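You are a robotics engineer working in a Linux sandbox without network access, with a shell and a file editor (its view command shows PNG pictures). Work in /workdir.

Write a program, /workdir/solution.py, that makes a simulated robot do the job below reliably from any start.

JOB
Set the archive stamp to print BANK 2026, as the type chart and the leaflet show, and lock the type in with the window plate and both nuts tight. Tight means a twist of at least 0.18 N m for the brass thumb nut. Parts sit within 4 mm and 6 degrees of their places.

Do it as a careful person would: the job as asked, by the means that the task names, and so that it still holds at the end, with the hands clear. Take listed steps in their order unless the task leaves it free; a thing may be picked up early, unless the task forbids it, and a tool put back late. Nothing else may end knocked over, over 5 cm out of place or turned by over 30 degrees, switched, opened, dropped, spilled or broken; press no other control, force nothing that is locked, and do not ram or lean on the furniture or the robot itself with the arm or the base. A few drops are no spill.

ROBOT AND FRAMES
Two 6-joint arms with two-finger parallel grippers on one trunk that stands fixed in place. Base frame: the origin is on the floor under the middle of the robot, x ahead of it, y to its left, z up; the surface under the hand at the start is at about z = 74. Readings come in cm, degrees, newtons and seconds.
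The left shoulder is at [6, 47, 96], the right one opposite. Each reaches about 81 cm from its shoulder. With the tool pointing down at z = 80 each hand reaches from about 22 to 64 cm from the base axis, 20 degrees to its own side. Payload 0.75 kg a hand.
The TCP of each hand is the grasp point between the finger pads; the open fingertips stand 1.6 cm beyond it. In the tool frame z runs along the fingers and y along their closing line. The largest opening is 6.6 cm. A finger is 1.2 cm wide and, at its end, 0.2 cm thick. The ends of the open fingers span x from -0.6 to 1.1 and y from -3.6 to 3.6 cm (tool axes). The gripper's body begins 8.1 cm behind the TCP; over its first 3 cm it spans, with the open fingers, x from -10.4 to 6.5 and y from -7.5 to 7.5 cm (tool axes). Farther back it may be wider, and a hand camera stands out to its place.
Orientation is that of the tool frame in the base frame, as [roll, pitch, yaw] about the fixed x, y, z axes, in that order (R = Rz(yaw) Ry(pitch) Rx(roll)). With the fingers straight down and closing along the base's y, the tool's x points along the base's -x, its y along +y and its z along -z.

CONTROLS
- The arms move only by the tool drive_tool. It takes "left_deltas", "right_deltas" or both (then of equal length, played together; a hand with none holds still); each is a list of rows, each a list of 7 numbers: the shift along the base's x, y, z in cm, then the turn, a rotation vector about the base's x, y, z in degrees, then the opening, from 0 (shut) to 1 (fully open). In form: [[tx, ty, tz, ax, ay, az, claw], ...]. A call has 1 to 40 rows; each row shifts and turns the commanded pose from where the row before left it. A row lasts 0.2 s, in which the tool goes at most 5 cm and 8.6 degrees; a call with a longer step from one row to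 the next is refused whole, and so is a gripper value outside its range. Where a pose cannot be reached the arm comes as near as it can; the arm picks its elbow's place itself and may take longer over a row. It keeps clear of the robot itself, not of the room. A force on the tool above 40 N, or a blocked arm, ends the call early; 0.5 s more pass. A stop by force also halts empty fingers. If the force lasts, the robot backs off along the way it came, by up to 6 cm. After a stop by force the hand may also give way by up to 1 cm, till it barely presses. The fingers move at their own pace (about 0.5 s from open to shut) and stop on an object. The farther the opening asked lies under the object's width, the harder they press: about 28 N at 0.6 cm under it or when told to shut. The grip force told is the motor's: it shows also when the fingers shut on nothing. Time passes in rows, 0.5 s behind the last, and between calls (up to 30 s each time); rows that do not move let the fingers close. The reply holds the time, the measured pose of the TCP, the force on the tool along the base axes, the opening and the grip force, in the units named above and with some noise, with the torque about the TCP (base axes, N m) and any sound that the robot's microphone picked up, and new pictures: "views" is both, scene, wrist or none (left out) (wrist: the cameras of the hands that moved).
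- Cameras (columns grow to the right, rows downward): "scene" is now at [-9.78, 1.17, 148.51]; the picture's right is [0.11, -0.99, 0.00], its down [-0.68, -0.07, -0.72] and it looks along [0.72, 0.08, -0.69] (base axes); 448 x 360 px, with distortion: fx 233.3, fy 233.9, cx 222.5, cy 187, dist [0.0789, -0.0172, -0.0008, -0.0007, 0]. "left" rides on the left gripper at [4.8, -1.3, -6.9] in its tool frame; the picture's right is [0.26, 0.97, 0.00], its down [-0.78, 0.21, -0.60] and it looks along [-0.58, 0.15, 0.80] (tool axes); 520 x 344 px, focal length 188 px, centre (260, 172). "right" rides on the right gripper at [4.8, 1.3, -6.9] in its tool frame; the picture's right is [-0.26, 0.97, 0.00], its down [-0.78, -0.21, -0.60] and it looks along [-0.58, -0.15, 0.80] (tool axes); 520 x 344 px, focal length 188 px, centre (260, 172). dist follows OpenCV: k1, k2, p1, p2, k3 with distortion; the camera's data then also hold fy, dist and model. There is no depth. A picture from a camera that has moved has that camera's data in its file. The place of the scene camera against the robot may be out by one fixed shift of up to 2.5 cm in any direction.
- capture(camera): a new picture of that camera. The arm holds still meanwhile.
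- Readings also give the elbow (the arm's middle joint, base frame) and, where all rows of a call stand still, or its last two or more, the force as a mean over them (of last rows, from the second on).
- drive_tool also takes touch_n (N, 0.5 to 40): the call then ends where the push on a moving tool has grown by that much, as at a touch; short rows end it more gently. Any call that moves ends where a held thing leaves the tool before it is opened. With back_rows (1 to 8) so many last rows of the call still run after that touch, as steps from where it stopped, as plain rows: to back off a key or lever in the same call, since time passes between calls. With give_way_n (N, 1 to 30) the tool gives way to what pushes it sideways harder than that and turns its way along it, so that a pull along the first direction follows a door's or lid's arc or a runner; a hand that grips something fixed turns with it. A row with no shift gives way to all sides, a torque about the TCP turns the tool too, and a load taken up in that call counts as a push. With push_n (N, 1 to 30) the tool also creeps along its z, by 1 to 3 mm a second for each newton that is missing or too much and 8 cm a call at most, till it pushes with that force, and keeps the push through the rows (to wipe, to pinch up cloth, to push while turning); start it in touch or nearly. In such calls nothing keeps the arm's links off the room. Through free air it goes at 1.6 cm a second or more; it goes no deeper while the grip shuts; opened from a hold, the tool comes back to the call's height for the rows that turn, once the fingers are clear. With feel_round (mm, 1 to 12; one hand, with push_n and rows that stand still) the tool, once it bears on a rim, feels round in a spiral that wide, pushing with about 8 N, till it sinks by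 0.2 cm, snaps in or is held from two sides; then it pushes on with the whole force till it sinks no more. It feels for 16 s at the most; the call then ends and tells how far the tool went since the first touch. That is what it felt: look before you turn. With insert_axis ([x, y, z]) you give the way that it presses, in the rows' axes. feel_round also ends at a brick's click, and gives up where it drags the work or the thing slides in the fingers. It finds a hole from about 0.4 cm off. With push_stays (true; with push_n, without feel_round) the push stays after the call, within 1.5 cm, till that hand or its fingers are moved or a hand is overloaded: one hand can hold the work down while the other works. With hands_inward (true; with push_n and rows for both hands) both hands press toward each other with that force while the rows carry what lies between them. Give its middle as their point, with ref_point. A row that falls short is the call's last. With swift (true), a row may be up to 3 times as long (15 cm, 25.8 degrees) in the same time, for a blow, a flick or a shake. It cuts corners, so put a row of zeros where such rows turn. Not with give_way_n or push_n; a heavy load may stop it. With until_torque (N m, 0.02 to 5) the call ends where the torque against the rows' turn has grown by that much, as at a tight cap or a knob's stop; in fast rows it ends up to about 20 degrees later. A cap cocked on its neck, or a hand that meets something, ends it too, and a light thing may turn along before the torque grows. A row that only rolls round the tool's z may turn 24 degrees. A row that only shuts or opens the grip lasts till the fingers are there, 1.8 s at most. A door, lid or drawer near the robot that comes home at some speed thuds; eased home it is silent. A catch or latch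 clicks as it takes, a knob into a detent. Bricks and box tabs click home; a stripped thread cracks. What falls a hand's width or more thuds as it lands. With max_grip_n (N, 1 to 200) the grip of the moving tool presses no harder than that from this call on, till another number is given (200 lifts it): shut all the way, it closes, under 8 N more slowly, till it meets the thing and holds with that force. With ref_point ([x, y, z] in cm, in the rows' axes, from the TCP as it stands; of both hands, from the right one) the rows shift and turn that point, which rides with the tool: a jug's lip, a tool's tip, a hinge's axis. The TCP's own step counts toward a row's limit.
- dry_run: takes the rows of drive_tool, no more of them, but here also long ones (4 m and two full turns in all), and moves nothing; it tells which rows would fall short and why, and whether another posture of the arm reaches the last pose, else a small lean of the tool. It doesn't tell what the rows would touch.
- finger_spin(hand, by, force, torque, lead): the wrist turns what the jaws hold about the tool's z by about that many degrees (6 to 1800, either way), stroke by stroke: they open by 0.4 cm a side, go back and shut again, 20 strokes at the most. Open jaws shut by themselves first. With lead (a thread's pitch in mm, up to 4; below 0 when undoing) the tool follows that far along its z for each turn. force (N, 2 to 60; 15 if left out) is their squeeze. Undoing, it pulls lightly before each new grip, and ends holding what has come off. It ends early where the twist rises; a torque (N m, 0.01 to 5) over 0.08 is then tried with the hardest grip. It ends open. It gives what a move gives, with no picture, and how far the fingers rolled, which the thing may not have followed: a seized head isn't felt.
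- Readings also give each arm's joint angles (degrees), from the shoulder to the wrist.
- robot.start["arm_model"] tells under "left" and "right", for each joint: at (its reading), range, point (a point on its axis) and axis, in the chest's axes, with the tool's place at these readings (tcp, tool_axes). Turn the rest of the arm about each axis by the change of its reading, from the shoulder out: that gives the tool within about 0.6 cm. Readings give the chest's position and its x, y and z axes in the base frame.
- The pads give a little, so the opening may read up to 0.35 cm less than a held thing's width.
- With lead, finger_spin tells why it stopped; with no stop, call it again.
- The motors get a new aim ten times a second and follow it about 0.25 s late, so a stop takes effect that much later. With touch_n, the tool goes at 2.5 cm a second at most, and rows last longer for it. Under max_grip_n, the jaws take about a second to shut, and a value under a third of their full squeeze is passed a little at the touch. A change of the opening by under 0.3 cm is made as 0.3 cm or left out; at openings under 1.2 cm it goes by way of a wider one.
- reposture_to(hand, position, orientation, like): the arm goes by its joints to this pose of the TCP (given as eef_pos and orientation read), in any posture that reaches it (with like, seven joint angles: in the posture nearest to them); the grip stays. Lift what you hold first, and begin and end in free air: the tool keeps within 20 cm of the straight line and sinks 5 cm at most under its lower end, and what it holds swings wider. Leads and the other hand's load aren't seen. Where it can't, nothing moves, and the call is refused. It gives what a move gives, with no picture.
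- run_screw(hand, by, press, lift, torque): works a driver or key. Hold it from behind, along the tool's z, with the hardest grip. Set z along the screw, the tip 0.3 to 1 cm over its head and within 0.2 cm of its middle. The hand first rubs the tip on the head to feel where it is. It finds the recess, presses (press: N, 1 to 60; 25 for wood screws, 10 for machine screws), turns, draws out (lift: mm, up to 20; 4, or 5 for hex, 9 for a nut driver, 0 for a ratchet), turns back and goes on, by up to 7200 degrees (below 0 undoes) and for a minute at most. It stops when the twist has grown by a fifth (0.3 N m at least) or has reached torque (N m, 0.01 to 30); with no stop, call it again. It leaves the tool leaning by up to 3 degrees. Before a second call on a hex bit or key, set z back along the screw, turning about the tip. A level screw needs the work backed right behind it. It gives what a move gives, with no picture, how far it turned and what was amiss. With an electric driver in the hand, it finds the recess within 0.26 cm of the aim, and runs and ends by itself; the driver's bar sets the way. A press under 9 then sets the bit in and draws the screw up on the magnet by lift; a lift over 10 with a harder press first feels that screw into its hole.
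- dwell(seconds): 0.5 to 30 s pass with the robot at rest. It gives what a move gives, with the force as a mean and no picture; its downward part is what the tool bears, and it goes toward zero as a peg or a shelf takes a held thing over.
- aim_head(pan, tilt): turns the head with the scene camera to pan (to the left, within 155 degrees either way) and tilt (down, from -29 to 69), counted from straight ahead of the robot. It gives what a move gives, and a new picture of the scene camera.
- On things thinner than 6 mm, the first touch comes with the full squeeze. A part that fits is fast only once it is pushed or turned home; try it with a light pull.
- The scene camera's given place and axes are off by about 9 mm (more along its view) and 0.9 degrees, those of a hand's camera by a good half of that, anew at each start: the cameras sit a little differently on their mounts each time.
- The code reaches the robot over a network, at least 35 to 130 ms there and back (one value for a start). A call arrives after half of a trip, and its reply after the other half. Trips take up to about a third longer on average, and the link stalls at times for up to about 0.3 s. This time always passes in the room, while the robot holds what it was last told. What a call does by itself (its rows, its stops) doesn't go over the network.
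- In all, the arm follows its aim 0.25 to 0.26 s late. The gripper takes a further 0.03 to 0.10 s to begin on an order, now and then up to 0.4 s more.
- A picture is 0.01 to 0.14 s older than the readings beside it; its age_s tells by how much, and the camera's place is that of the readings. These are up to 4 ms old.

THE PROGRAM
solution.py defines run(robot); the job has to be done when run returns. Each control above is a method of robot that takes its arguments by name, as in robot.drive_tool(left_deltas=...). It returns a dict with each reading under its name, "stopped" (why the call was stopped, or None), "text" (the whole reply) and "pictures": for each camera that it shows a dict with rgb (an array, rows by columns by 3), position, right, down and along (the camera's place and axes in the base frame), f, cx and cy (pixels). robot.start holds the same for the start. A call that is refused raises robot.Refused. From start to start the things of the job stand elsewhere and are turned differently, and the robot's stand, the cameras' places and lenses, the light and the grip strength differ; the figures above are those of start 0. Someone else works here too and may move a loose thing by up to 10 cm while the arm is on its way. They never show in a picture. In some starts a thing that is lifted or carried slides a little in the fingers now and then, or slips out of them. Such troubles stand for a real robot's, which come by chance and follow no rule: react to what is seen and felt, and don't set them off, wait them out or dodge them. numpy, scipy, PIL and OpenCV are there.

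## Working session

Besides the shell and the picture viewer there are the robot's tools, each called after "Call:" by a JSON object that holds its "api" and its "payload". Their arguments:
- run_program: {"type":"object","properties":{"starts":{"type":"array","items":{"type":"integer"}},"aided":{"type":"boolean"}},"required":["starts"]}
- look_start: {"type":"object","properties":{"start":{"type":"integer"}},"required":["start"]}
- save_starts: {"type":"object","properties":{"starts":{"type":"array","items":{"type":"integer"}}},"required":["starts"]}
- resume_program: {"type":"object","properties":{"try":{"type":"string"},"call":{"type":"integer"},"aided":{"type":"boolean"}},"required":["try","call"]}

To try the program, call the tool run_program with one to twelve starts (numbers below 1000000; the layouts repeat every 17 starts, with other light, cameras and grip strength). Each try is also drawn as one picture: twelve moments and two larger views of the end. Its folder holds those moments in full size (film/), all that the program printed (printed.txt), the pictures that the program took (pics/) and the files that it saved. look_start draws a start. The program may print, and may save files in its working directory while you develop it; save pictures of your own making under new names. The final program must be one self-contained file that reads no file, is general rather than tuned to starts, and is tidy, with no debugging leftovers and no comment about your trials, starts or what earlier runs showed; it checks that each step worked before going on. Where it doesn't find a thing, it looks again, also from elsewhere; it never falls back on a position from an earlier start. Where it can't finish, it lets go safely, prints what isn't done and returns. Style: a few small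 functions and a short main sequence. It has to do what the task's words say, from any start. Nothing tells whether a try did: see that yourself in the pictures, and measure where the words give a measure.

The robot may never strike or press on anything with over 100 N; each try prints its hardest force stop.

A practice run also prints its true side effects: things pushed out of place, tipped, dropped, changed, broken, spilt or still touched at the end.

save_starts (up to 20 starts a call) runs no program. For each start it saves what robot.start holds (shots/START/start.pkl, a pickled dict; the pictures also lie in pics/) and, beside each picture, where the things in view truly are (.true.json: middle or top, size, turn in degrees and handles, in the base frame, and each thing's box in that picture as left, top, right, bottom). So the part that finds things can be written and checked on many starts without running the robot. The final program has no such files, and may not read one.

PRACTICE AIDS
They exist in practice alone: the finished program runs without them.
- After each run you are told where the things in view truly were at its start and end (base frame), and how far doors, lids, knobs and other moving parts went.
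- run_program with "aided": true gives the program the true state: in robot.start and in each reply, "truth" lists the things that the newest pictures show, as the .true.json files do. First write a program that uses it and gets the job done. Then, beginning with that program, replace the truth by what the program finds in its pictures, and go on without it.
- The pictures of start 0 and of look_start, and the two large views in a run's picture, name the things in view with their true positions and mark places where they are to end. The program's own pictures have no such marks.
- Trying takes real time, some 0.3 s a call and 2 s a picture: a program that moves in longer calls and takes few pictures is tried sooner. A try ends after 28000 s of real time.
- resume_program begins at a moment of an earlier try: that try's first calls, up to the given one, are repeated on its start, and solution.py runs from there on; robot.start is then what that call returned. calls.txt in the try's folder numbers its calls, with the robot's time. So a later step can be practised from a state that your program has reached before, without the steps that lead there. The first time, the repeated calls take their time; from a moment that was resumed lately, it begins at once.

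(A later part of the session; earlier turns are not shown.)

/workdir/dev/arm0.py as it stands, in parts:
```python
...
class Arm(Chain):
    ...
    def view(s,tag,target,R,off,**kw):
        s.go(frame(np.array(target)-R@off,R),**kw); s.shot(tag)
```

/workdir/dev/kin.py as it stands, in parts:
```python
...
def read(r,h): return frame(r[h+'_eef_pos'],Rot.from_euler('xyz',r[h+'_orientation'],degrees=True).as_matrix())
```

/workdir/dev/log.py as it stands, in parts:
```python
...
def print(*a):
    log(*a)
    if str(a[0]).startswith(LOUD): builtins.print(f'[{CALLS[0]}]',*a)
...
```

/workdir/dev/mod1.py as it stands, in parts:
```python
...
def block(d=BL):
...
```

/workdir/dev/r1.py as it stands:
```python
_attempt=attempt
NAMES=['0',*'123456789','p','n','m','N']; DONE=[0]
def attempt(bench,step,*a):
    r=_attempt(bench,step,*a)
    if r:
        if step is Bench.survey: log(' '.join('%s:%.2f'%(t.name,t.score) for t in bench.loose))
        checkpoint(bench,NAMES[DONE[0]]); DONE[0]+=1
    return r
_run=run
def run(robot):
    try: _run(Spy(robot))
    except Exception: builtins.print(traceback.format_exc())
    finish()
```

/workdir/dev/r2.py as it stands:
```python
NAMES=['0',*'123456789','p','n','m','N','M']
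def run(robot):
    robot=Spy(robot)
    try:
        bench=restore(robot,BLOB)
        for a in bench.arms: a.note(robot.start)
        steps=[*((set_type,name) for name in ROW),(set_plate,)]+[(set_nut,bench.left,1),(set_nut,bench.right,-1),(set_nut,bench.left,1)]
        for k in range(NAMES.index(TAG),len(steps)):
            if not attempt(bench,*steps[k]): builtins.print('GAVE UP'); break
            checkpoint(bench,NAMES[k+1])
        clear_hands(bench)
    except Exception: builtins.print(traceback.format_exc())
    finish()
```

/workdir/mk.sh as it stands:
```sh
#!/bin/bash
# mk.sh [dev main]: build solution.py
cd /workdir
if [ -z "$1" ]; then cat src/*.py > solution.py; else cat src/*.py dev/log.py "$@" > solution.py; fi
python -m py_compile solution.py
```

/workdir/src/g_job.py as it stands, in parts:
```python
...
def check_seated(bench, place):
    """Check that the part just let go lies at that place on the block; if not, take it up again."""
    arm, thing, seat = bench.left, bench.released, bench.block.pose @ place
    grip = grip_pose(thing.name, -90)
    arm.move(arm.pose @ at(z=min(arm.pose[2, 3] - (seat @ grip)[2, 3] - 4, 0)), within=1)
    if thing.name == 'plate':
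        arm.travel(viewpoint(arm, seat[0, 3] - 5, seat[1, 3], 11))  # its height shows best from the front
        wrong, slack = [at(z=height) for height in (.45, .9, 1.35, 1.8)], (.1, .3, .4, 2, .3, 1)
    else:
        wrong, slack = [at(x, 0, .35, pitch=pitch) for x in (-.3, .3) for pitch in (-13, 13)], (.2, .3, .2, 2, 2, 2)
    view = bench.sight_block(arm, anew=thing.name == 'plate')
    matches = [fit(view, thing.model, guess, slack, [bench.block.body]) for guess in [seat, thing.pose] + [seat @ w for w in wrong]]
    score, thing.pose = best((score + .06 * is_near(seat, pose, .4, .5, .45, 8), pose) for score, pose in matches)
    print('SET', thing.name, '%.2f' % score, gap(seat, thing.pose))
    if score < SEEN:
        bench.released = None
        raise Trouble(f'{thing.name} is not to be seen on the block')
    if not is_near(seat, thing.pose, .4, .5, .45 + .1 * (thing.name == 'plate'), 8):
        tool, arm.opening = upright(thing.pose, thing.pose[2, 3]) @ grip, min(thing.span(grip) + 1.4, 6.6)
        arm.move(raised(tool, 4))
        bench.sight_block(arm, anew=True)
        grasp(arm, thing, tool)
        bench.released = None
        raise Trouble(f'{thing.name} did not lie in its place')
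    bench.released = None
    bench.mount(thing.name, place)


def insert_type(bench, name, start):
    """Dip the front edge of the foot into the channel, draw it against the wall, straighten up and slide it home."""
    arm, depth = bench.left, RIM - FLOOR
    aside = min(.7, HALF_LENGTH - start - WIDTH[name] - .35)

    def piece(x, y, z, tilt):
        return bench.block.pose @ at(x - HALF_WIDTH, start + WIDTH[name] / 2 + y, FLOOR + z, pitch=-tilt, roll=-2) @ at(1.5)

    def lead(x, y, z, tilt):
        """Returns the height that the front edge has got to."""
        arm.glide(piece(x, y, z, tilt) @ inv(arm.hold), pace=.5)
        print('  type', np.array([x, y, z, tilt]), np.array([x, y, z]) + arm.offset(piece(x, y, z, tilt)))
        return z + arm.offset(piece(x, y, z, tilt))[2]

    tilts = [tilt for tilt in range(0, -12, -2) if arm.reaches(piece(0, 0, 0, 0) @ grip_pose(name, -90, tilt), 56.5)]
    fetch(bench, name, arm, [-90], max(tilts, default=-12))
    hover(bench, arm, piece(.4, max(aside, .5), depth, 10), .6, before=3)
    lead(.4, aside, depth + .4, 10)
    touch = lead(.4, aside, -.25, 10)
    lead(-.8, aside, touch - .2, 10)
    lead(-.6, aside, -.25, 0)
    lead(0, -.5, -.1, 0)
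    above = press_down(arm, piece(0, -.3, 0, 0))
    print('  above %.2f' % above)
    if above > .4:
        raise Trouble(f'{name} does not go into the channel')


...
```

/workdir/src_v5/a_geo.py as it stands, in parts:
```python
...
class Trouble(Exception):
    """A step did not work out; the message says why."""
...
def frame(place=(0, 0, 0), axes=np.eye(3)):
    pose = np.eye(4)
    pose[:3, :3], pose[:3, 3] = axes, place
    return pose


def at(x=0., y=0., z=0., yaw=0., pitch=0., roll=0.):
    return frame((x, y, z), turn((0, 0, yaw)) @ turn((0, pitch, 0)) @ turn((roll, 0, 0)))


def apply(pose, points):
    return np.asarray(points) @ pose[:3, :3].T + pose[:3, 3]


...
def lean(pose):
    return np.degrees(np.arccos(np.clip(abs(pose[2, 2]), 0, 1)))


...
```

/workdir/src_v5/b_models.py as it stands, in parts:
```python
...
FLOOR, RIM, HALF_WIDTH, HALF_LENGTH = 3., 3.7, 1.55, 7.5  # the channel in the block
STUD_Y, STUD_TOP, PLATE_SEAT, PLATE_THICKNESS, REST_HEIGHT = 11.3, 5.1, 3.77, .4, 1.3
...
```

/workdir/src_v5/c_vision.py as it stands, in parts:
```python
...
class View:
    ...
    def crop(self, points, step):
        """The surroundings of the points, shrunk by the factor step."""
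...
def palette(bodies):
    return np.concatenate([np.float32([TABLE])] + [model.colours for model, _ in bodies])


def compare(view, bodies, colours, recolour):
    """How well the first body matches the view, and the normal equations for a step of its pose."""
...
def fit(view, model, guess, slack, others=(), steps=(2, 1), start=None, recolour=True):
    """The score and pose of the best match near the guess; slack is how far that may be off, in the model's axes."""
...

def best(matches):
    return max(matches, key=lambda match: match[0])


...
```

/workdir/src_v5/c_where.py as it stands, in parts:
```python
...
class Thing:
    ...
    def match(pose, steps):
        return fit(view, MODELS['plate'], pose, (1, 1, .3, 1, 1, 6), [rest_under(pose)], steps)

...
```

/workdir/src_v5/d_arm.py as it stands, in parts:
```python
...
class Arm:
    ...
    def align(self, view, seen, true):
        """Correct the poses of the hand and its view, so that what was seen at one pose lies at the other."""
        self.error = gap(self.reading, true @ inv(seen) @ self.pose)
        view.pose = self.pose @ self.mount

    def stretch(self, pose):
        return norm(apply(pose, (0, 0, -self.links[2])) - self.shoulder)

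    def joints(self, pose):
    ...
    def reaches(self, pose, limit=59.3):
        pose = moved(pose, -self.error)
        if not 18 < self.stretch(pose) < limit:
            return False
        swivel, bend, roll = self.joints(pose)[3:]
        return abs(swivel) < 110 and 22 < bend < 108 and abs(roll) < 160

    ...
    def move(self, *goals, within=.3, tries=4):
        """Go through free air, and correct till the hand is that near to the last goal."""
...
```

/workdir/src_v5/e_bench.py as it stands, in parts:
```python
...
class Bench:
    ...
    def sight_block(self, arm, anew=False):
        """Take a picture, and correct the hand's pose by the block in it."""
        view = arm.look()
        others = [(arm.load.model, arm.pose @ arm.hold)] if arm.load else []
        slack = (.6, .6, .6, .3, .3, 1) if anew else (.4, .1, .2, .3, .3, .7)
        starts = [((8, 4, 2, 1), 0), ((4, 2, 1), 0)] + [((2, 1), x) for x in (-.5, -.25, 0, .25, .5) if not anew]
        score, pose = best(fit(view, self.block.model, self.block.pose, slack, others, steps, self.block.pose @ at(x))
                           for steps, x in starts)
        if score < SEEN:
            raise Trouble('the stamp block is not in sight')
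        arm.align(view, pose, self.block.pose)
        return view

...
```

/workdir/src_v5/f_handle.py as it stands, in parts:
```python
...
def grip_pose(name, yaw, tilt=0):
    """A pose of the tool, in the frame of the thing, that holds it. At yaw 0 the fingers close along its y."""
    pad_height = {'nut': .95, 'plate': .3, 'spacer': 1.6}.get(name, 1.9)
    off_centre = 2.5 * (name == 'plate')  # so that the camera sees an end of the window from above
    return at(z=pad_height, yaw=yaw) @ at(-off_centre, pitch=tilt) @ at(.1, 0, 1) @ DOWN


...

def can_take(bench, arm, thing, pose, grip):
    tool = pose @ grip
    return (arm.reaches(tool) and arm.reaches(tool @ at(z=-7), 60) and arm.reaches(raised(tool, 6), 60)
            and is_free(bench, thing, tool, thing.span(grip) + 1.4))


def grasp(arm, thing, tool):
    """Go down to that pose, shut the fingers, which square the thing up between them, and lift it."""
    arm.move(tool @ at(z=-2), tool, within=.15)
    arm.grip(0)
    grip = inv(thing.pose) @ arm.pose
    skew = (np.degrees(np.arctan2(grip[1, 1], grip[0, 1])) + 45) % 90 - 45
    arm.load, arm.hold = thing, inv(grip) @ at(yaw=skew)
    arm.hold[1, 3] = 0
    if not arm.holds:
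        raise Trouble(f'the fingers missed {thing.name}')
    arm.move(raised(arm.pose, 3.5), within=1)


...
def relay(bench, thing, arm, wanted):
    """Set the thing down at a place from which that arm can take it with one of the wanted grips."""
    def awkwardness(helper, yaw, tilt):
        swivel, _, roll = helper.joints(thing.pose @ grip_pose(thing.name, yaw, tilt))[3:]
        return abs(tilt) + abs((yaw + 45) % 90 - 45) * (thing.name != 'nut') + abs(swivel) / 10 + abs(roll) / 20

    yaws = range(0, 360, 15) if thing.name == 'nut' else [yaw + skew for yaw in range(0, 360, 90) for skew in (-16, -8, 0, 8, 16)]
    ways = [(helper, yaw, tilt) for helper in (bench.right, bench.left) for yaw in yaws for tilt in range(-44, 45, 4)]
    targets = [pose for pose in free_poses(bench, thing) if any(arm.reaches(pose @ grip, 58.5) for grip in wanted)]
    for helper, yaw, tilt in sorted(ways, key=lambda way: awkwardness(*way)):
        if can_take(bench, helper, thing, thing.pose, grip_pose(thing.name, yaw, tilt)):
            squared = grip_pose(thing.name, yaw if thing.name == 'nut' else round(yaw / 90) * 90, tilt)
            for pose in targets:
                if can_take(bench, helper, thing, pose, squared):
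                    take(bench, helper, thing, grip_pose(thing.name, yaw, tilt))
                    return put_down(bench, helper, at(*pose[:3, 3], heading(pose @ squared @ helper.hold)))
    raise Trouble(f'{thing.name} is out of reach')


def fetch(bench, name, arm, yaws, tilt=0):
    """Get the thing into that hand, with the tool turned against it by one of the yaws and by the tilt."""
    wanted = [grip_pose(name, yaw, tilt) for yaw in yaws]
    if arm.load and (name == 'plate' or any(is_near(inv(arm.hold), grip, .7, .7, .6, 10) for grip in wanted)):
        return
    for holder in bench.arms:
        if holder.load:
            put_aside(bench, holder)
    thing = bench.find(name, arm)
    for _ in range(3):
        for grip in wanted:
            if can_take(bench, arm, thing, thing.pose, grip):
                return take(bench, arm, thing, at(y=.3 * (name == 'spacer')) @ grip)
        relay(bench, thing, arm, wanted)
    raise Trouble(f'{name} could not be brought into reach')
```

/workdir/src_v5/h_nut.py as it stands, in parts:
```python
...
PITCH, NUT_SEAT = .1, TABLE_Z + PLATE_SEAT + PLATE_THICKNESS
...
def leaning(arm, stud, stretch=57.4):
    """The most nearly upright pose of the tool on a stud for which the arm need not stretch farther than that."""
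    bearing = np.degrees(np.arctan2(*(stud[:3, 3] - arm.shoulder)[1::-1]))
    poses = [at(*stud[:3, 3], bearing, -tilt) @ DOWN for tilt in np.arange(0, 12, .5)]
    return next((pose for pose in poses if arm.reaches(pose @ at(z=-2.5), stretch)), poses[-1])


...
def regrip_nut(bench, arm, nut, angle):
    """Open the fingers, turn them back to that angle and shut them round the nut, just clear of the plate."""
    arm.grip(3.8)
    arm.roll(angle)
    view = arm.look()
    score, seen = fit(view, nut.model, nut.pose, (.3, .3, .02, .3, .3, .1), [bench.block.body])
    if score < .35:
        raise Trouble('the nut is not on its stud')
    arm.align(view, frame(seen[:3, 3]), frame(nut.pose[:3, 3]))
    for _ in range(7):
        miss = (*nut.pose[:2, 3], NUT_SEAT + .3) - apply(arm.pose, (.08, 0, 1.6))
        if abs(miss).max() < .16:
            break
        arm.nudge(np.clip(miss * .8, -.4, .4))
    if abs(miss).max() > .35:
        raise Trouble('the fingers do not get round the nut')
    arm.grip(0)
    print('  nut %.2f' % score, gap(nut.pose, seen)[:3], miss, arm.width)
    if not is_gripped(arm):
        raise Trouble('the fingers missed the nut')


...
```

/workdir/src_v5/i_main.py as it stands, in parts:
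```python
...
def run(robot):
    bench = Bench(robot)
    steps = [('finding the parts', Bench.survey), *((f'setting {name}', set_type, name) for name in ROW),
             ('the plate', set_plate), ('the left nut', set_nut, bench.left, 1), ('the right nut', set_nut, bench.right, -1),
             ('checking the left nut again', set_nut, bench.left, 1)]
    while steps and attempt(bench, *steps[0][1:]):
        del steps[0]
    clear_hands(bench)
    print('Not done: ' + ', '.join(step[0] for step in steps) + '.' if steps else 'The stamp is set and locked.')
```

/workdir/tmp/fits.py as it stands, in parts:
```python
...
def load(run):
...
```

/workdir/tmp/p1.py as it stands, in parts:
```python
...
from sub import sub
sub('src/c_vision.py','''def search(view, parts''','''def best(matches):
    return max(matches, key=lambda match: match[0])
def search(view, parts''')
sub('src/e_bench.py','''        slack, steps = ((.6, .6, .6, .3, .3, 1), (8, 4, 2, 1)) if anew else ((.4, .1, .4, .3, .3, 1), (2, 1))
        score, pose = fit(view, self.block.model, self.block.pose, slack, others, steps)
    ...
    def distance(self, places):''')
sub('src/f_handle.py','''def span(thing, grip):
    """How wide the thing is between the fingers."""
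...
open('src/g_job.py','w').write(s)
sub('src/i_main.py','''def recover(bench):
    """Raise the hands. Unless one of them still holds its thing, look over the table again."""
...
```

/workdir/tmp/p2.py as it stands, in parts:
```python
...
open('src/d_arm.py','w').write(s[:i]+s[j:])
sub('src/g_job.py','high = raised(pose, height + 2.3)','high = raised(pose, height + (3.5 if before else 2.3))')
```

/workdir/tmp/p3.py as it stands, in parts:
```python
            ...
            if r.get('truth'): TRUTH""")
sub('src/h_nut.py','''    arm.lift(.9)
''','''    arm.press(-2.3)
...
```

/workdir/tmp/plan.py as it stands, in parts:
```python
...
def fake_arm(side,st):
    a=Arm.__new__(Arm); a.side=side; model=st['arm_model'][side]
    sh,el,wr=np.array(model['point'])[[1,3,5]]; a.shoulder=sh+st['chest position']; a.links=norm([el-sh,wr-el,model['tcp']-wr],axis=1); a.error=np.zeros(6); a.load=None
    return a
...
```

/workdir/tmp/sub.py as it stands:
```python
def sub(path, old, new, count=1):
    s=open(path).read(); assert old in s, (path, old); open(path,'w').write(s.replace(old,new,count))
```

View /workdir/tmp/a.png

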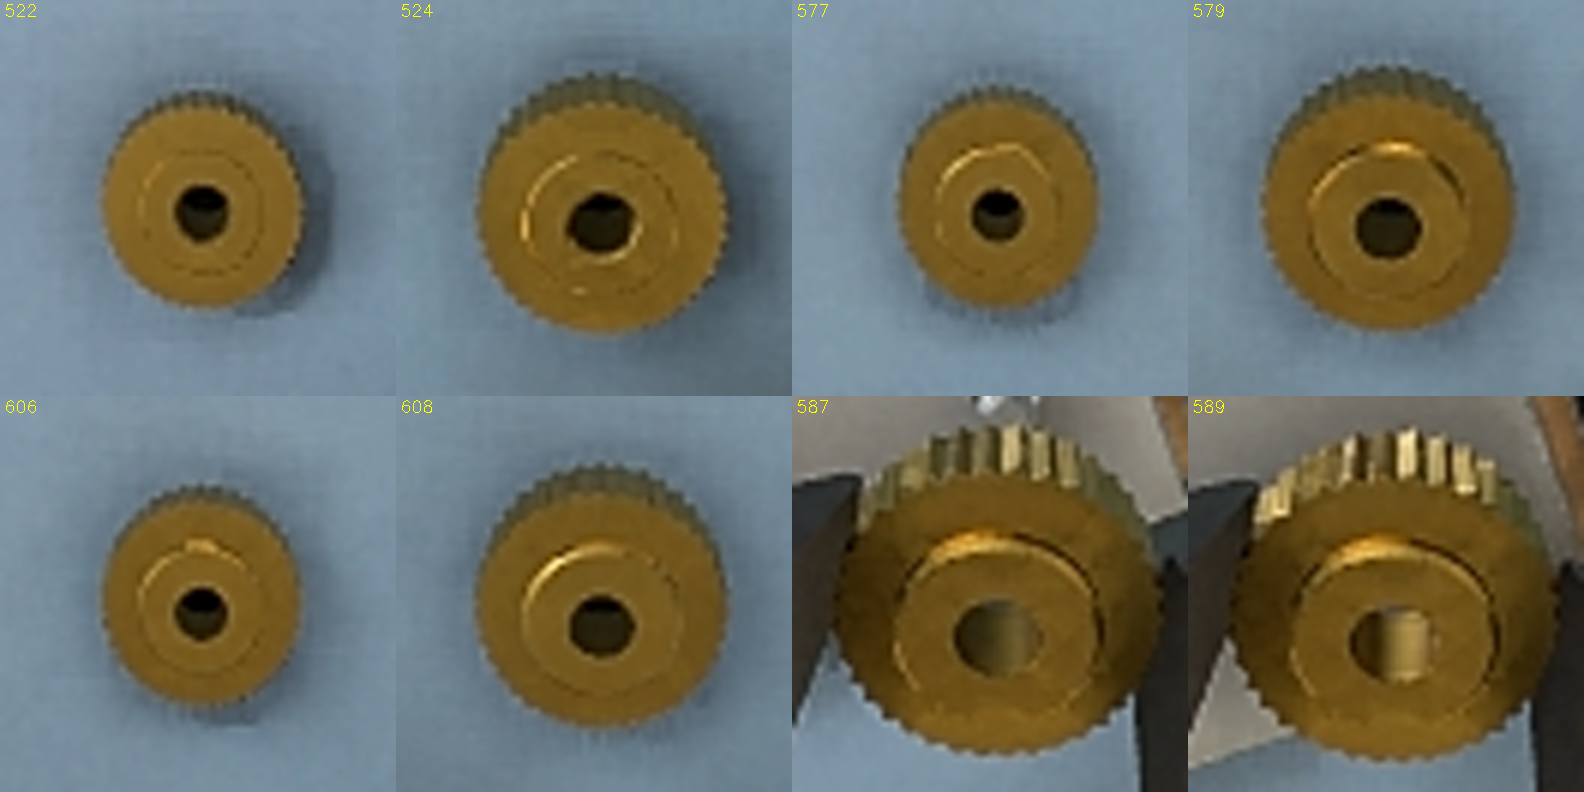

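```bash
cd /workdir && cat tmp/sub.py && python - <<'EOF'
import sys; sys.path.insert(0,'tmp')
from sub import sub
sub('src/c_vision.py','''def best(matches):''','''def likeness(view, bodies):
    """How well the first body, in its own colours, matches the view."""
    model, pose = bodies[0]
    return compare(view.crop(apply(pose, model.points), 1), bodies, palette(bodies), False)[0]


def best(matches):''')
sub('src/e_bench.py','''        slack = (.6, .6, .6, .3, .3, 1) if anew else (.4, .1, .2, .3, .3, .7)
        starts = [((8, 4, 2, 1), 0), ((4, 2, 1), 0)] + [((2, 1), x) for x in (-.5, -.25, 0, .25, .5) if not anew]
        score, pose = best(fit(view, self.block.model, self.block.pose, slack, others, steps, self.block.pose @ at(x))
                           for steps, x in starts)
''','''        model, guess = self.block.body
        slack = (.6, .6, .6, .3, .3, 1) if anew else (.4, .1, .2, .3, .3, .7)
        matches = [fit(view, model, guess, slack, others, steps) for steps in ((8, 4, 2, 1), (4, 2, 1))]
        if not anew:  # from close by, one rail is easily taken for another
            matches += [fit(view, model, guess, slack, others, start=guess @ at(x, 0, z)) for x in (-.3, 0, .3) for z in (-.3, .2)]
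        score, pose = max(matches, key=lambda match: likeness(view, [(model, match[1]), *others]))
''')
sub('src/g_job.py','''        wrong, slack = [at(x, 0, .35, pitch=pitch) for x in (-.3, .3) for pitch in (-13, 13)], (.2, .3, .2, 2, 2, 2)
''','''        wrong = [at(x, 0, .35, pitch=pitch) for x in (-.3, .3) for pitch in (-13, 13)]
        wrong, slack = wrong + [at(x, y, RIM - FLOOR) for x in (-.5, 0, .5) for y in (-.6, 0)], (.2, .3, .2, 2, 2, 2)
''')
sub('src/g_job.py','if above > .4:','if above > .5:')
sub('src/f_handle.py','arm.move(tool @ at(z=-2), tool, within=.15)','arm.move(tool @ at(z=-2), tool, within=.25)')
sub('src/f_handle.py','''def can_take(bench, arm, thing, pose, grip):
    tool = pose @ grip
    return (arm.reaches(tool) and''','''def can_take(bench, arm, thing, pose, grip, stretch=59.3):
    tool = pose @ grip
    return (arm.reaches(tool, stretch) and''')
sub('src/f_handle.py','''        swivel, _, roll = helper.joints(thing.pose @ grip_pose(thing.name, yaw, tilt))[3:]
        return abs(tilt) + abs((yaw + 45) % 90 - 45) * (thing.name != 'nut') + abs(swivel) / 10 + abs(roll) / 20
''','''        tool = thing.pose @ grip_pose(thing.name, yaw, tilt)
        skew, (swivel, _, roll) = abs((yaw + 45) % 90 - 45) * (thing.name != 'nut'), abs(helper.joints(tool)[3:])
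        return abs(tilt) + skew + swivel / 10 + roll / 20 + 6 * max(helper.stretch(tool) - 57, 0)
''')
sub('src/f_handle.py','''            if can_take(bench, arm, thing, thing.pose, grip):
                return take''','''            if can_take(bench, arm, thing, thing.pose, grip, 59.3 if name == 'plate' else 58.6):
                return take''')
sub('src/f_handle.py','any(arm.reaches(pose @ grip, 58.5) for grip in wanted)','any(arm.reaches(pose @ grip, 57) for grip in wanted)')
sub('src/h_nut.py','''    if score < .35:
        raise Trouble('the nut is not on its stud')
    arm.align(view, frame(seen[:3, 3]), frame(nut.pose[:3, 3]))
    for _ in range(7):
        miss = (*nut.pose[:2, 3], NUT_SEAT + .3) - apply(arm.pose, (.08, 0, 1.6))
        if abs(miss).max() < .16:
''','''    if score < .35:
        raise Trouble('the nut is not on its stud')
    arm.align(view, frame(seen[:3, 3]), frame(nut.pose[:3, 3]))
    for _ in range(7):
        miss = (*nut.pose[:2, 3], NUT_SEAT + .3 + lean(arm.pose) / 50) - apply(arm.pose, (.08, 0, 1.6))
        if not .16 < abs(miss).max() < 1:
''')
sub('src/i_main.py',"""('checking the left nut again', set_nut, bench.left, 1)]""","""('checking the left nut again', set_nut, bench.left, 1),  # tightening one nut can ease the other
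             ('checking the right nut again', set_nut, bench.right, -1)]""")
sub('dev/r1.py',"'p','n','m','N']","'p','n','m','N','M']")
sub('dev/r2.py',"(set_nut,bench.right,-1),(set_nut,bench.left,1)]","(set_nut,bench.right,-1),(set_nut,bench.left,1),(set_nut,bench.right,-1)]")
EOF
python tmp/plan.py; cat > tmp/x.py <<'EOF'
exec(open('tmp/plan.py').read().split("if __name__")[0])
st=pickle.load(open('shots/0/start.pkl','rb')); r=fake_arm('right',st)
for x,y in ((45,-1.3),(44.6,-.6),(45.4,-.9)): print(lean(leaning(r,at(x,y,74+STUD_TOP))),lean(leaning(r,at(x,y,74+STUD_TOP),58.7)))
EOF
python tmp/x.py
```

```text
def sub(path, old, new, count=1):
    s=open(path).read(); assert old in s, (path, old); open(path,'w').write(s.replace(old,new,count))
0 1s 17 plate l tilt 0 skew 0 st 57.6 | nut r tilt 24 skew -0 st 57.7 | nut r tilt 4 skew 0 st 58.2
1 1s 17 2 r tilt 28 skew 0 st 57.7 | nut l tilt 36 skew 0 st 58.8 | nut r tilt 16 skew 0 st 56.7
2 1s 17 nut r tilt 20 skew -0 st 57.6 | nut r tilt 36 skew -0 st 58.2
3 1s 17 K r tilt 28 skew 0 st 57.2 | plate l tilt 0 skew 0 st 57.1 | nut r tilt 24 skew -0 st 56.8 | nut r tilt 12 skew -0 st 57.3
4 1s 17 2 r tilt 32 skew 0 st 56.9 | 6 r tilt 12 skew 0 st 57.5 | nut r tilt 36 skew -0 st 57.3 | nut r tilt 5 skew 0 st 58.5
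5 2s 18 A r tilt 8 skew 0 st 57.7 | 6 r tilt 28 skew 0 st 57.6 | nut r tilt 20 skew -0 st 57.1 | nut r tilt 28 skew 0 st 56.9
6 1s 17 A r tilt 40 skew -8 st 59.2 | nut r tilt 36 skew -0 st 58.9 | nut r tilt 4 skew -0 st 58.5
7 1s 17 6 r tilt 0 skew 0 st 57.6 | plate l tilt 0 skew 0 st 57.7 | nut r tilt 36 skew 0 st 56.6
8 1s 17 0 l tilt 16 skew -0 st 56.5 | 6 r tilt 24 skew 0 st 57.1 | nut r tilt 5 skew -0 st 58.6
9 1s 17 plate l tilt 0 skew 0 st 57.5 | nut r tilt 32 skew -0 st 57.3 | nut r tilt 40 skew -0 st 58.3
10 1s 17 nut r tilt 28 skew 0 st 56.8 | nut r tilt 5 skew -0 st 58.4
11 1s 17 nut r tilt 20 skew 0 st 57.1 | nut r tilt 40 skew -0 st 57.6
12 1s 17 6 r tilt 20 skew 0 st 56.9 | plate l tilt 0 skew 0 st 57.7 | nut r tilt 36 skew 0 st 57.1
13 1s 16 6 r tilt 16 skew 0 st 56.4 | nut r tilt 12 skew -0 st 57.7 | nut r tilt 4 skew 0 st 57.3
14 1s 16 A l tilt 4 skew 0 st 58.3 | K r tilt 16 skew 0 st 57.4 | 6 r tilt 8 skew 0 st 57.3 | nut r tilt 28 skew -0 st 57.4 | nut r tilt 4 skew -0 st 58.5
15 1s 17 6 r tilt 20 skew 0 st 56.7 | plate l tilt 0 skew 0 st 58.7 | nut r tilt 28 skew 0 st 57.4 | nut r tilt 5 skew 0 st 58.6
16 1s 17 A l tilt 4 skew 0 st 57.5 | nut r tilt 24 skew -0 st 57.7 | nut r tilt 16 skew -0 st 57.2
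7.999999999999935 4.499999999999847
8.49999999999996 4.999999999999919
8.999999999999984 6.000000000000086
```

```bash
cd /workdir && ./mk.sh dev/r1.py && cp -r src src_v6
```

```text
(no output)
```

Call:
{"api": "run_program", "payload": {"starts": [114,115,116,117,118,119,120,121,122]}}

```text
start 114: the program ran to its end; ended at 1241 s after 679 calls; force stops 2, the hardest at 40 N; side effects: none; picture: runs/063_start114/film.png
truly, at the start (base frame, cm): letter b type middle [38.1, 27.5, 75.3], turned -95.0 degrees; letter a type middle [38.6, -10.0, 75.3], turned -121.0 degrees; letter n type middle [46.3, 47.0, 75.3], turned -112.0 degrees; letter k type middle [60.0, -18.2, 75.3], turned -68.0 degrees; type spacer middle [33.1, 31.7, 75.0], turned -107.0 degrees; figure two type middle [43.7, -19.8, 75.3], turned -88.0 degrees; figure nought type middle [51.0, 32.8, 75.3], turned -77.0 degrees; figure two type middle [36.4, 45.8, 75.3], turned -70.0 degrees; figure six type middle [55.7, -10.0, 75.3], turned -101.0 degrees; window plate middle [61.0, 25.3, 75.5], turned -73.0 degrees; brass thumb nut middle [61.7, -6.1, 74.5], turned 118.0 degrees; brass thumb nut middle [54.2, -18.8, 74.5], turned 69.0 degrees; figure five type middle [43.0, 36.5, 75.3], turned -86.0 degrees; stamp block middle [45.0, 10.0, 76.6], turned -90.0 degrees; letter x type middle [49.0, -16.5, 75.3], turned -97.0 degrees; plate rest middle [61.0, 25.3, 74.6], turned -73.0 degrees
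truly, at the end (base frame, cm): letter b type middle [44.9, 3.6, 78.3], turned -90.0 degrees; letter a type middle [44.9, 5.4, 78.3], turned -90.0 degrees; letter n type middle [45.0, 7.3, 78.3], turned -90.0 degrees; letter k type middle [45.0, 9.2, 78.3], turned -90.0 degrees; figure two type middle [45.0, 15.0, 78.3], turned -90.0 degrees; figure nought type middle [45.0, 13.4, 78.3], turned -90.0 degrees; figure two type middle [45.0, 11.9, 78.3], turned -90.0 degrees; figure six type middle [45.0, 16.6, 78.3], turned -90.0 degrees; window plate middle [44.9, 10.0, 78.0], turned -90.0 degrees; brass thumb nut middle [45.1, 21.3, 78.7], turned 35.0 degrees; brass thumb nut middle [44.9, -1.3, 78.7], turned 109.0 degrees; figure five type middle [43.0, 36.5, 75.3], turned -86.0 degrees; letter x type middle [49.0, -16.5, 75.3], turned -97.0 degrees; plate rest middle [61.0, 25.3, 74.6], turned -73.0 degrees; stamp block middle [45.0, 10.0, 76.6], turned -90.0 degrees
[256] Trouble: the left hand is held back.
[265] Trouble: the left hand is held back.
[288] Trouble: the left hand is held back.
[297] Trouble: the left hand is held back.
[342] Trouble: the left hand is held back.
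[351] Trouble: the left hand is held back.
[357] Trouble: stopped in row 5 (left hand): the force on the tool passed its limit at 40 N (the readings are from after the stop); the commanded pose is now the measured one.
[363] Trouble: stopped in row 5 (left hand): the force on the tool passed its limit at 40 N (the readings are from after the stop); the commanded pose is now the measured one.
[679] The stamp is set and locked.
[679] cpu 126 s, pictures 140

start 115: the program ran to its end; ended at 1134 s after 611 calls; force stops 0; side effects: none; picture: runs/063_start115/film.png
truly, at the start (base frame, cm): letter b type middle [49.1, 37.5, 75.3], turned -95.0 degrees; letter a type middle [29.4, -5.6, 75.3], turned -90.0 degrees; letter n type middle [35.8, 31.5, 75.3], turned -112.0 degrees; letter k type middle [37.4, -8.9, 75.3], turned -117.0 degrees; type spacer middle [33.3, 26.7, 75.0], turned -97.0 degrees; figure two type middle [39.4, -17.0, 75.3], turned -83.0 degrees; figure nought type middle [36.9, 19.7, 75.3], turned -124.0 degrees; figure two type middle [40.2, 45.7, 75.3], turned -67.0 degrees; figure six type middle [51.6, -5.3, 75.3], turned -121.0 degrees; window plate middle [57.6, 39.4, 75.5], turned -101.0 degrees; brass thumb nut middle [56.0, -10.5, 74.5], turned 88.0 degrees; brass thumb nut middle [55.8, -20.8, 74.5], turned 67.0 degrees; stamp block middle [45.0, 10.0, 76.6], turned -90.0 degrees; letter x type middle [49.0, -16.5, 75.3], turned -97.0 degrees; figure five type middle [43.0, 36.5, 75.3], turned -86.0 degrees; plate rest middle [57.6, 39.4, 74.6], turned -101.0 degrees
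truly, at the end (base frame, cm): letter b type middle [44.9, 3.4, 78.3], turned -90.0 degrees; letter a type middle [44.9, 5.3, 78.3], turned -90.0 degrees; letter n type middle [44.9, 7.2, 78.3], turned -90.0 degrees; letter k type middle [45.0, 9.0, 78.3], turned -90.0 degrees; figure two type middle [45.0, 14.9, 78.3], turned -90.0 degrees; figure nought type middle [45.0, 13.3, 78.3], turned -90.0 degrees; figure two type middle [45.0, 11.7, 78.3], turned -90.0 degrees; figure six type middle [45.0, 16.5, 78.3], turned -90.0 degrees; window plate middle [44.9, 10.1, 78.0], turned -90.0 degrees; brass thumb nut middle [45.1, 21.3, 78.7], turned 90.0 degrees; brass thumb nut middle [44.9, -1.3, 78.7], turned 101.0 degrees; figure five type middle [43.0, 36.5, 75.3], turned -86.0 degrees; plate rest middle [57.6, 39.4, 74.6], turned -101.0 degrees; letter x type middle [49.0, -16.5, 75.3], turned -97.0 degrees; stamp block middle [45.0, 10.0, 76.6], turned -90.0 degrees
[94] Trouble: N is no longer where it was.
[611] The stamp is set and locked.
[611] cpu 122 s, pictures 145

start 116: the program ran to its end; ended at 1088 s after 636 calls; force stops 0; side effects: none; picture: runs/063_start116/film.png
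truly, at the start (base frame, cm): letter b type middle [50.6, 36.4, 75.3], turned -99.0 degrees; letter a type middle [36.5, -4.0, 75.3], turned -97.0 degrees; letter n type middle [35.4, 45.1, 75.3], turned -115.0 degrees; letter k type middle [58.5, -13.8, 75.3], turned -89.0 degrees; type spacer middle [46.2, 30.7, 75.0], turned -59.0 degrees; figure two type middle [43.6, -20.7, 75.3], turned -134.0 degrees; figure nought type middle [37.2, 21.6, 75.3], turned -110.0 degrees; figure two type middle [48.5, 40.9, 75.3], turned -76.0 degrees; figure six type middle [53.4, -10.7, 75.3], turned -112.0 degrees; window plate middle [59.4, 35.7, 75.5], turned -97.0 degrees; brass thumb nut middle [58.1, -4.7, 74.5], turned 58.0 degrees; brass thumb nut middle [58.8, -18.5, 74.5], turned 67.0 degrees; figure five type middle [43.0, 36.5, 75.3], turned -86.0 degrees; plate rest middle [59.4, 35.7, 74.6], turned -97.0 degrees; stamp block middle [45.0, 10.0, 76.6], turned -90.0 degrees; letter x type middle [49.0, -16.5, 75.3], turned -97.0 degrees
truly, at the end (base frame, cm): letter b type middle [44.9, 3.3, 78.3], turned -90.0 degrees; letter a type middle [44.9, 5.2, 78.3], turned -90.0 degrees; letter n type middle [45.0, 7.1, 78.3], turned -90.0 degrees; letter k type middle [45.0, 8.9, 78.3], turned -90.0 degrees; figure two type middle [45.1, 14.8, 78.3], turned -90.0 degrees; figure nought type middle [45.0, 13.2, 78.3], turned -90.0 degrees; figure two type middle [45.0, 11.6, 78.3], turned -90.0 degrees; figure six type middle [45.1, 16.3, 78.3], turned -90.0 degrees; window plate middle [60.9, 35.5, 75.5], turned -98.0 degrees; brass thumb nut middle [58.1, -4.7, 74.5], turned 58.0 degrees; brass thumb nut middle [58.8, -18.5, 74.5], turned 67.0 degrees; figure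 five type middle [43.0, 36.5, 75.3], turned -86.0 degrees; plate rest middle [59.4, 35.7, 74.6], turned -97.0 degrees; letter x type middle [49.0, -16.5, 75.3], turned -97.0 degrees; stamp block middle [45.0, 9.9, 76.6], turned -90.0 degrees
[313] Trouble: the fingers missed plate.
[358] Trouble: plate was not found.
[406] Trouble: plate is no longer where it was.
[453] Trouble: plate is no longer where it was.
[497] Trouble: plate is out of reach.
[541] Trouble: plate is out of reach.
[587] Trouble: plate is no longer where it was.
[633] Trouble: plate is no longer where it was.
[636] Not done: the plate, the left nut, the right nut, checking the left nut again, checking the right nut again.
[636] cpu 242 s, pictures 225

start 117: the program ran to its end; ended at 1245 s after 662 calls; force stops 0; side effects: none; picture: runs/063_start117/film.png
truly, at the start (base frame, cm): letter b type middle [52.8, 36.7, 75.3], turned -98.0 degrees; letter a type middle [41.4, -9.6, 75.3], turned -89.0 degrees; letter n type middle [36.5, 31.2, 75.3], turned -120.0 degrees; letter k type middle [44.2, -26.0, 75.3], turned -61.0 degrees; type spacer middle [35.9, 26.6, 75.0], turned -103.0 degrees; figure two type middle [50.0, -19.9, 75.3], turned -89.0 degrees; figure nought type middle [52.4, 28.5, 75.3], turned -65.0 degrees; figure two type middle [42.9, 40.6, 75.3], turned -91.0 degrees; figure six type middle [53.6, -4.8, 75.3], turned -61.0 degrees; window plate middle [61.8, 27.9, 75.5], turned -100.0 degrees; brass thumb nut middle [53.5, 0.4, 74.5], turned 121.0 degrees; brass thumb nut middle [57.9, -18.8, 74.5], turned 84.0 degrees; figure five type middle [43.0, 36.5, 75.3], turned -86.0 degrees; stamp block middle [45.0, 10.0, 76.6], turned -90.0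 degrees; letter x type middle [49.0, -16.5, 75.3], turned -97.0 degrees; plate rest middle [61.8, 27.9, 74.6], turned -100.0 degrees
truly, at the end (base frame, cm): letter b type middle [44.9, 3.3, 78.3], turned -90.0 degrees; letter a type middle [44.9, 5.2, 78.3], turned -90.0 degrees; letter n type middle [44.9, 7.1, 78.3], turned -90.0 degrees; letter k type middle [44.9, 8.9, 78.3], turned -90.0 degrees; type spacer middle [44.9, 10.3, 78.0], turned -90.0 degrees; figure two type middle [44.9, 14.8, 78.3], turned -90.0 degrees; figure nought type middle [44.9, 13.2, 78.3], turned -90.0 degrees; figure two type middle [44.9, 11.6, 78.3], turned -90.0 degrees; figure six type middle [45.0, 16.4, 78.3], turned -90.0 degrees; window plate middle [61.8, 27.9, 75.5], turned -100.0 degrees; brass thumb nut middle [53.5, 0.4, 74.5], turned 121.0 degrees; brass thumb nut middle [57.9, -18.8, 74.5], turned 84.0 degrees; figure five type middle [43.0, 36.5, 75.3], turned -86.0 degrees; letter x type middle [49.0, -16.5, 75.3], turned -97.0 degrees; plate rest middle [61.8, 27.9, 74.6], turned -100.0 degrees; stamp block middle [44.9, 9.9, 76.6], turned -90.0 degrees
[109] Trouble: N is no longer where it was.
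[351] Trouble: plate is out of reach.
[395] Trouble: plate is out of reach.
[439] Trouble: plate is out of reach.
[483] Trouble: plate is out of reach.
[527] Trouble: plate is out of reach.
[571] Trouble: plate is out of reach.
[615] Trouble: plate is out of reach.
[659] Trouble: plate is out of reach.
[662] Not done: the plate, the left nut, the right nut, checking the left nut again, checking the right nut again.
[662] cpu 305 s, pictures 240

start 118: the program ran to its end; ended at 1396 s after 809 calls; force stops 0; side effects: none; picture: runs/063_start118/film.png
truly, at the start (base frame, cm): letter b type middle [44.1, 41.6, 75.3], turned -95.0 degrees; letter a type middle [37.5, -2.5, 75.3], turned -85.0 degrees; letter n type middle [33.3, 42.7, 75.3], turned -121.0 degrees; letter k type middle [49.9, -21.8, 75.3], turned -102.0 degrees; type spacer middle [38.1, 31.8, 75.0], turned -86.0 degrees; figure two type middle [34.0, -10.3, 75.3], turned -114.0 degrees; figure nought type middle [49.3, 33.7, 75.3], turned -61.0 degrees; figure two type middle [48.6, 45.1, 75.3], turned -83.0 degrees; figure six type middle [43.8, -14.3, 75.3], turned -120.0 degrees; window plate middle [57.7, 32.9, 75.5], turned -85.0 degrees; brass thumb nut middle [60.2, -9.2, 74.5], turned 65.0 degrees; brass thumb nut middle [60.9, -16.5, 74.5], turned 113.0 degrees; stamp block middle [45.0, 10.0, 76.6], turned -90.0 degrees; figure five type middle [43.0, 36.5, 75.3], turned -86.0 degrees; letter x type middle [49.0, -16.5, 75.3], turned -97.0 degrees; plate rest middle [57.7, 32.9, 74.6], turned -85.0 degrees
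truly, at the end (base frame, cm): letter b type middle [44.9, 3.4, 78.3], turned -90.0 degrees; letter a type middle [44.9, 5.2, 78.3], turned -90.0 degrees; letter n type middle [44.9, 7.1, 78.3], turned -90.0 degrees; letter k type middle [45.0, 9.0, 78.3], turned -90.0 degrees; figure two type middle [44.9, 14.9, 78.3], turned -89.0 degrees; figure nought type middle [44.9, 13.3, 78.3], turned -90.0 degrees; figure two type middle [44.9, 11.7, 78.3], turned -90.0 degrees; figure six type middle [44.9, 16.6, 78.3], turned -90.0 degrees; window plate middle [44.9, 10.1, 78.0], turned -90.0 degrees; brass thumb nut middle [45.0, 21.3, 78.7], turned -25.0 degrees; brass thumb nut middle [44.9, -1.3, 78.7], turned 140.0 degrees; figure five type middle [43.0, 36.5, 75.3], turned -86.0 degrees; plate rest middle [57.7, 32.9, 74.6], turned -85.0 degrees; letter x type middle [49.0, -16.5, 75.3], turned -97.0 degrees; stamp block middle [44.9, 10.0, 76.6], turned -90.0 degrees
[231] Trouble: 2 is no longer where it was.
[401] Trouble: nut is no longer where it was.
[557] Trouble: stopped in row 4 (right hand): the held thing left the tool; the commanded pose is now the measured one.
[637] Trouble: the fingers do not get round the nut.
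[809] The stamp is set and locked.
[809] cpu 133 s, pictures 214

start 119: the program ran to its end; ended at 1135 s after 623 calls; force stops 0; side effects: none; picture: runs/063_start119/film.png
truly, at the start (base frame, cm): letter b type middle [50.2, 38.0, 75.3], turned -105.0 degrees; letter a type middle [35.6, -12.0, 75.3], turned -72.0 degrees; letter n type middle [33.3, 39.6, 75.3], turned -97.0 degrees; letter k type middle [38.4, -25.5, 75.3], turned -108.0 degrees; type spacer middle [44.0, 31.1, 75.0], turned -105.0 degrees; figure two type middle [41.5, -15.4, 75.3], turned -112.0 degrees; figure nought type middle [49.9, 29.3, 75.3], turned -77.0 degrees; figure two type middle [47.7, 42.8, 75.3], turned -87.0 degrees; figure six type middle [48.4, -9.9, 75.3], turned -120.0 degrees; window plate middle [60.1, 26.6, 75.5], turned -104.0 degrees; brass thumb nut middle [54.1, -1.8, 74.5], turned 66.0 degrees; brass thumb nut middle [56.4, -18.4, 74.5], turned 114.0 degrees; stamp block middle [45.0, 10.0, 76.6], turned -90.0 degrees; letter x type middle [49.0, -16.5, 75.3], turned -97.0 degrees; figure five type middle [43.0, 36.5, 75.3], turned -86.0 degrees; plate rest middle [60.1, 26.6, 74.6], turned -104.0 degrees
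truly, at the end (base frame, cm): letter b type middle [44.9, 3.3, 78.3], turned -90.0 degrees; letter a type middle [44.9, 5.2, 78.3], turned -90.0 degrees; letter n type middle [44.9, 7.1, 78.3], turned -90.0 degrees; letter k type middle [45.0, 8.9, 78.3], turned -90.0 degrees; type spacer middle [45.0, 10.3, 78.0], turned -90.0 degrees; figure two type middle [45.0, 14.8, 78.3], turned -90.0 degrees; figure nought type middle [45.0, 13.2, 78.3], turned -90.0 degrees; figure two type middle [45.0, 11.6, 78.3], turned -90.0 degrees; figure six type middle [45.0, 16.4, 78.3], turned -90.0 degrees; window plate middle [44.9, 9.9, 78.0], turned -90.0 degrees; brass thumb nut middle [45.1, 21.2, 78.7], turned -29.0 degrees; brass thumb nut middle [44.9, -1.4, 78.7], turned 146.0 degrees; figure five type middle [43.0, 36.5, 75.3], turned -86.0 degrees; plate rest middle [60.1, 26.6, 74.6], turned -104.0 degrees; letter x type middle [49.0, -16.5, 75.3], turned -97.0 degrees; stamp block middle [45.0, 9.9, 76.6], turned -90.0 degrees
[50] Trouble: B is no longer where it was.
[623] The stamp is set and locked.
[623] cpu 120 s, pictures 148

start 120: the program ran to its end; ended at 1168 s after 640 calls; force stops 0; side effects: none; picture: runs/063_start120/film.png
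truly, at the start (base frame, cm): letter b type middle [47.7, 35.8, 75.3], turned -91.0 degrees; letter a type middle [33.2, -3.8, 75.3], turned -100.0 degrees; letter n type middle [48.7, 46.7, 75.3], turned -67.0 degrees; letter k type middle [56.9, -23.4, 75.3], turned -55.0 degrees; type spacer middle [44.8, 31.9, 75.0], turned -102.0 degrees; figure two type middle [55.4, -3.1, 75.3], turned -77.0 degrees; figure nought type middle [37.2, 25.3, 75.3], turned -75.0 degrees; figure two type middle [42.4, 47.1, 75.3], turned -81.0 degrees; figure six type middle [41.2, -12.6, 75.3], turned -79.0 degrees; window plate middle [56.0, 35.7, 75.5], turned -89.0 degrees; brass thumb nut middle [60.6, 1.9, 74.5], turned 121.0 degrees; brass thumb nut middle [57.7, -12.1, 74.5], turned 94.0 degrees; figure five type middle [43.0, 36.5, 75.3], turned -86.0 degrees; plate rest middle [56.0, 35.7, 74.6], turned -89.0 degrees; stamp block middle [45.0, 10.0, 76.6], turned -90.0 degrees; letter x type middle [49.0, -16.5, 75.3], turned -97.0 degrees
truly, at the end (base frame, cm): letter b type middle [44.9, 3.4, 78.3], turned -90.0 degrees; letter a type middle [44.9, 5.2, 78.3], turned -90.0 degrees; letter n type middle [44.9, 7.1, 78.3], turned -90.0 degrees; letter k type middle [45.0, 8.9, 78.3], turned -90.0 degrees; figure two type middle [45.0, 14.8, 78.3], turned -91.0 degrees; figure nought type middle [45.0, 13.2, 78.3], turned -91.0 degrees; figure two type middle [45.0, 11.6, 78.3], turned -90.0 degrees; figure six type middle [45.0, 16.4, 78.3], turned -91.0 degrees; window plate middle [44.9, 10.0, 78.0], turned -90.0 degrees; brass thumb nut middle [45.1, 21.3, 78.7], turned 114.0 degrees; brass thumb nut middle [44.9, -1.3, 78.7], turned 98.0 degrees; figure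 five type middle [43.0, 36.5, 75.3], turned -86.0 degrees; plate rest middle [56.0, 35.7, 74.6], turned -89.0 degrees; letter x type middle [49.0, -16.5, 75.3], turned -97.0 degrees; stamp block middle [45.0, 10.0, 76.6], turned -90.0 degrees
[253] Trouble: 6 is no longer where it was.
[640] The stamp is set and locked.
[640] cpu 116 s, pictures 147

start 121: the program ran to its end; ended at 1118 s after 652 calls; force stops 0; side effects: none; picture: runs/063_start121/film.png
truly, at the start (base frame, cm): letter b type middle [37.7, 28.3, 75.3], turned -84.0 degrees; letter a type middle [35.1, -1.1, 75.3], turned -104.0 degrees; letter n type middle [35.6, 38.7, 75.3], turned -67.0 degrees; letter k type middle [54.4, -25.7, 75.3], turned -101.0 degrees; type spacer middle [31.3, 29.4, 75.0], turned -105.0 degrees; figure two type middle [35.2, -17.1, 75.3], turned -87.0 degrees; figure nought type middle [36.8, 20.6, 75.3], turned -120.0 degrees; figure two type middle [50.8, 41.2, 75.3], turned -96.0 degrees; figure six type middle [38.4, -9.1, 75.3], turned -63.0 degrees; window plate middle [57.8, 29.5, 75.5], turned -86.0 degrees; brass thumb nut middle [63.5, -6.5, 74.5], turned 121.0 degrees; brass thumb nut middle [57.4, -7.9, 74.5], turned 121.0 degrees; stamp block middle [45.0, 10.0, 76.6], turned -90.0 degrees; letter x type middle [49.0, -16.5, 75.3], turned -97.0 degrees; figure five type middle [43.0, 36.5, 75.3], turned -86.0 degrees; plate rest middle [57.8, 29.5, 74.6], turned -86.0 degrees
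truly, at the end (base frame, cm): letter b type middle [45.0, 3.4, 78.3], turned -90.0 degrees; letter a type middle [45.0, 5.3, 78.3], turned -90.0 degrees; letter n type middle [44.9, 7.2, 78.3], turned -90.0 degrees; letter k type middle [45.0, 9.1, 78.3], turned -90.0 degrees; figure two type middle [44.9, 15.0, 78.3], turned -90.0 degrees; figure nought type middle [44.9, 13.3, 78.3], turned -90.0 degrees; figure two type middle [44.9, 11.7, 78.3], turned -90.0 degrees; figure six type middle [45.0, 16.6, 78.3], turned -90.0 degrees; window plate middle [50.8, 12.8, 74.9], turned -90.0 degrees; brass thumb nut middle [63.5, -6.5, 74.5], turned 121.0 degrees; brass thumb nut middle [57.4, -7.9, 74.5], turned 121.0 degrees; figure five type middle [43.0, 36.5, 75.3], turned -86.0 degrees; plate rest middle [57.8, 29.5, 74.6], turned -86.0 degrees; letter x type middle [49.0, -16.5, 75.3], turned -97.0 degrees; stamp block middle [45.0, 10.0, 76.6], turned -90.0 degrees
[349] Trouble: the plate does not go down over the studs.
[402] Trouble: the plate does not go down over the studs.
[434] Trouble: the plate does not go over the type.
[463] Trouble: stopped in row 16 (left hand): the held thing left the tool; the commanded pose is now the measured one.
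[508] Trouble: plate is out of reach.
[552] Trouble: plate is out of reach.
[602] Trouble: the fingers missed plate.
[649] Trouble: plate is no longer where it was.
[652] Not done: the plate, the left nut, the right nut, checking the left nut again, checking the right nut again.
[652] cpu 152 s, pictures 168

start 122: the program ran to its end; ended at 1138 s after 638 calls; force stops 0; side effects: none; picture: runs/063_start122/film.png
truly, at the start (base frame, cm): letter b type middle [48.1, 34.7, 75.3], turned -90.0 degrees; letter a type middle [31.5, -10.4, 75.3], turned -131.0 degrees; letter n type middle [38.9, 45.2, 75.3], turned -106.0 degrees; letter k type middle [61.0, -9.7, 75.3], turned -129.0 degrees; type spacer middle [52.4, 25.4, 75.0], turned -114.0 degrees; figure two type middle [42.2, -19.3, 75.3], turned -93.0 degrees; figure nought type middle [36.5, 26.4, 75.3], turned -108.0 degrees; figure two type middle [45.7, 41.0, 75.3], turned -108.0 degrees; figure six type middle [35.9, -0.7, 75.3], turned -98.0 degrees; window plate middle [60.0, 25.0, 75.5], turned -84.0 degrees; brass thumb nut middle [55.6, -4.7, 74.5], turned 80.0 degrees; brass thumb nut middle [62.4, -22.4, 74.5], turned 55.0 degrees; figure five type middle [43.0, 36.5, 75.3], turned -86.0 degrees; stamp block middle [45.0, 10.0, 76.6], turned -90.0 degrees; letter x type middle [49.0, -16.5, 75.3], turned -97.0 degrees; plate rest middle [60.0, 25.0, 74.6], turned -84.0 degrees
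truly, at the end (base frame, cm): letter b type middle [45.0, 3.4, 78.3], turned -91.0 degrees; letter a type middle [45.0, 5.3, 78.3], turned -90.0 degrees; letter n type middle [45.0, 7.2, 78.3], turned -90.0 degrees; letter k type middle [45.0, 9.0, 78.3], turned -90.0 degrees; type spacer middle [45.0, 10.4, 78.0], turned -90.0 degrees; figure two type middle [45.0, 14.9, 78.3], turned -90.0 degrees; figure nought type middle [45.0, 13.3, 78.3], turned -90.0 degrees; figure two type middle [45.0, 11.7, 78.3], turned -90.0 degrees; figure six type middle [45.0, 16.5, 78.3], turned -90.0 degrees; window plate middle [45.0, 10.0, 78.0], turned -90.0 degrees; brass thumb nut middle [45.1, 21.3, 78.7], turned -49.0 degrees; brass thumb nut middle [44.9, -1.3, 78.7], turned 78.0 degrees; figure five type middle [43.0, 36.5, 75.3], turned -86.0 degrees; letter x type middle [49.0, -16.5, 75.3], turned -97.0 degrees; plate rest middle [59.9, 25.0, 74.6], turned -84.0 degrees; stamp block middle [45.0, 10.0, 76.6], turned -90.0 degrees
[46] Trouble: B was not found.
[638] The stamp is set and locked.
[638] cpu 121 s, pictures 146
```

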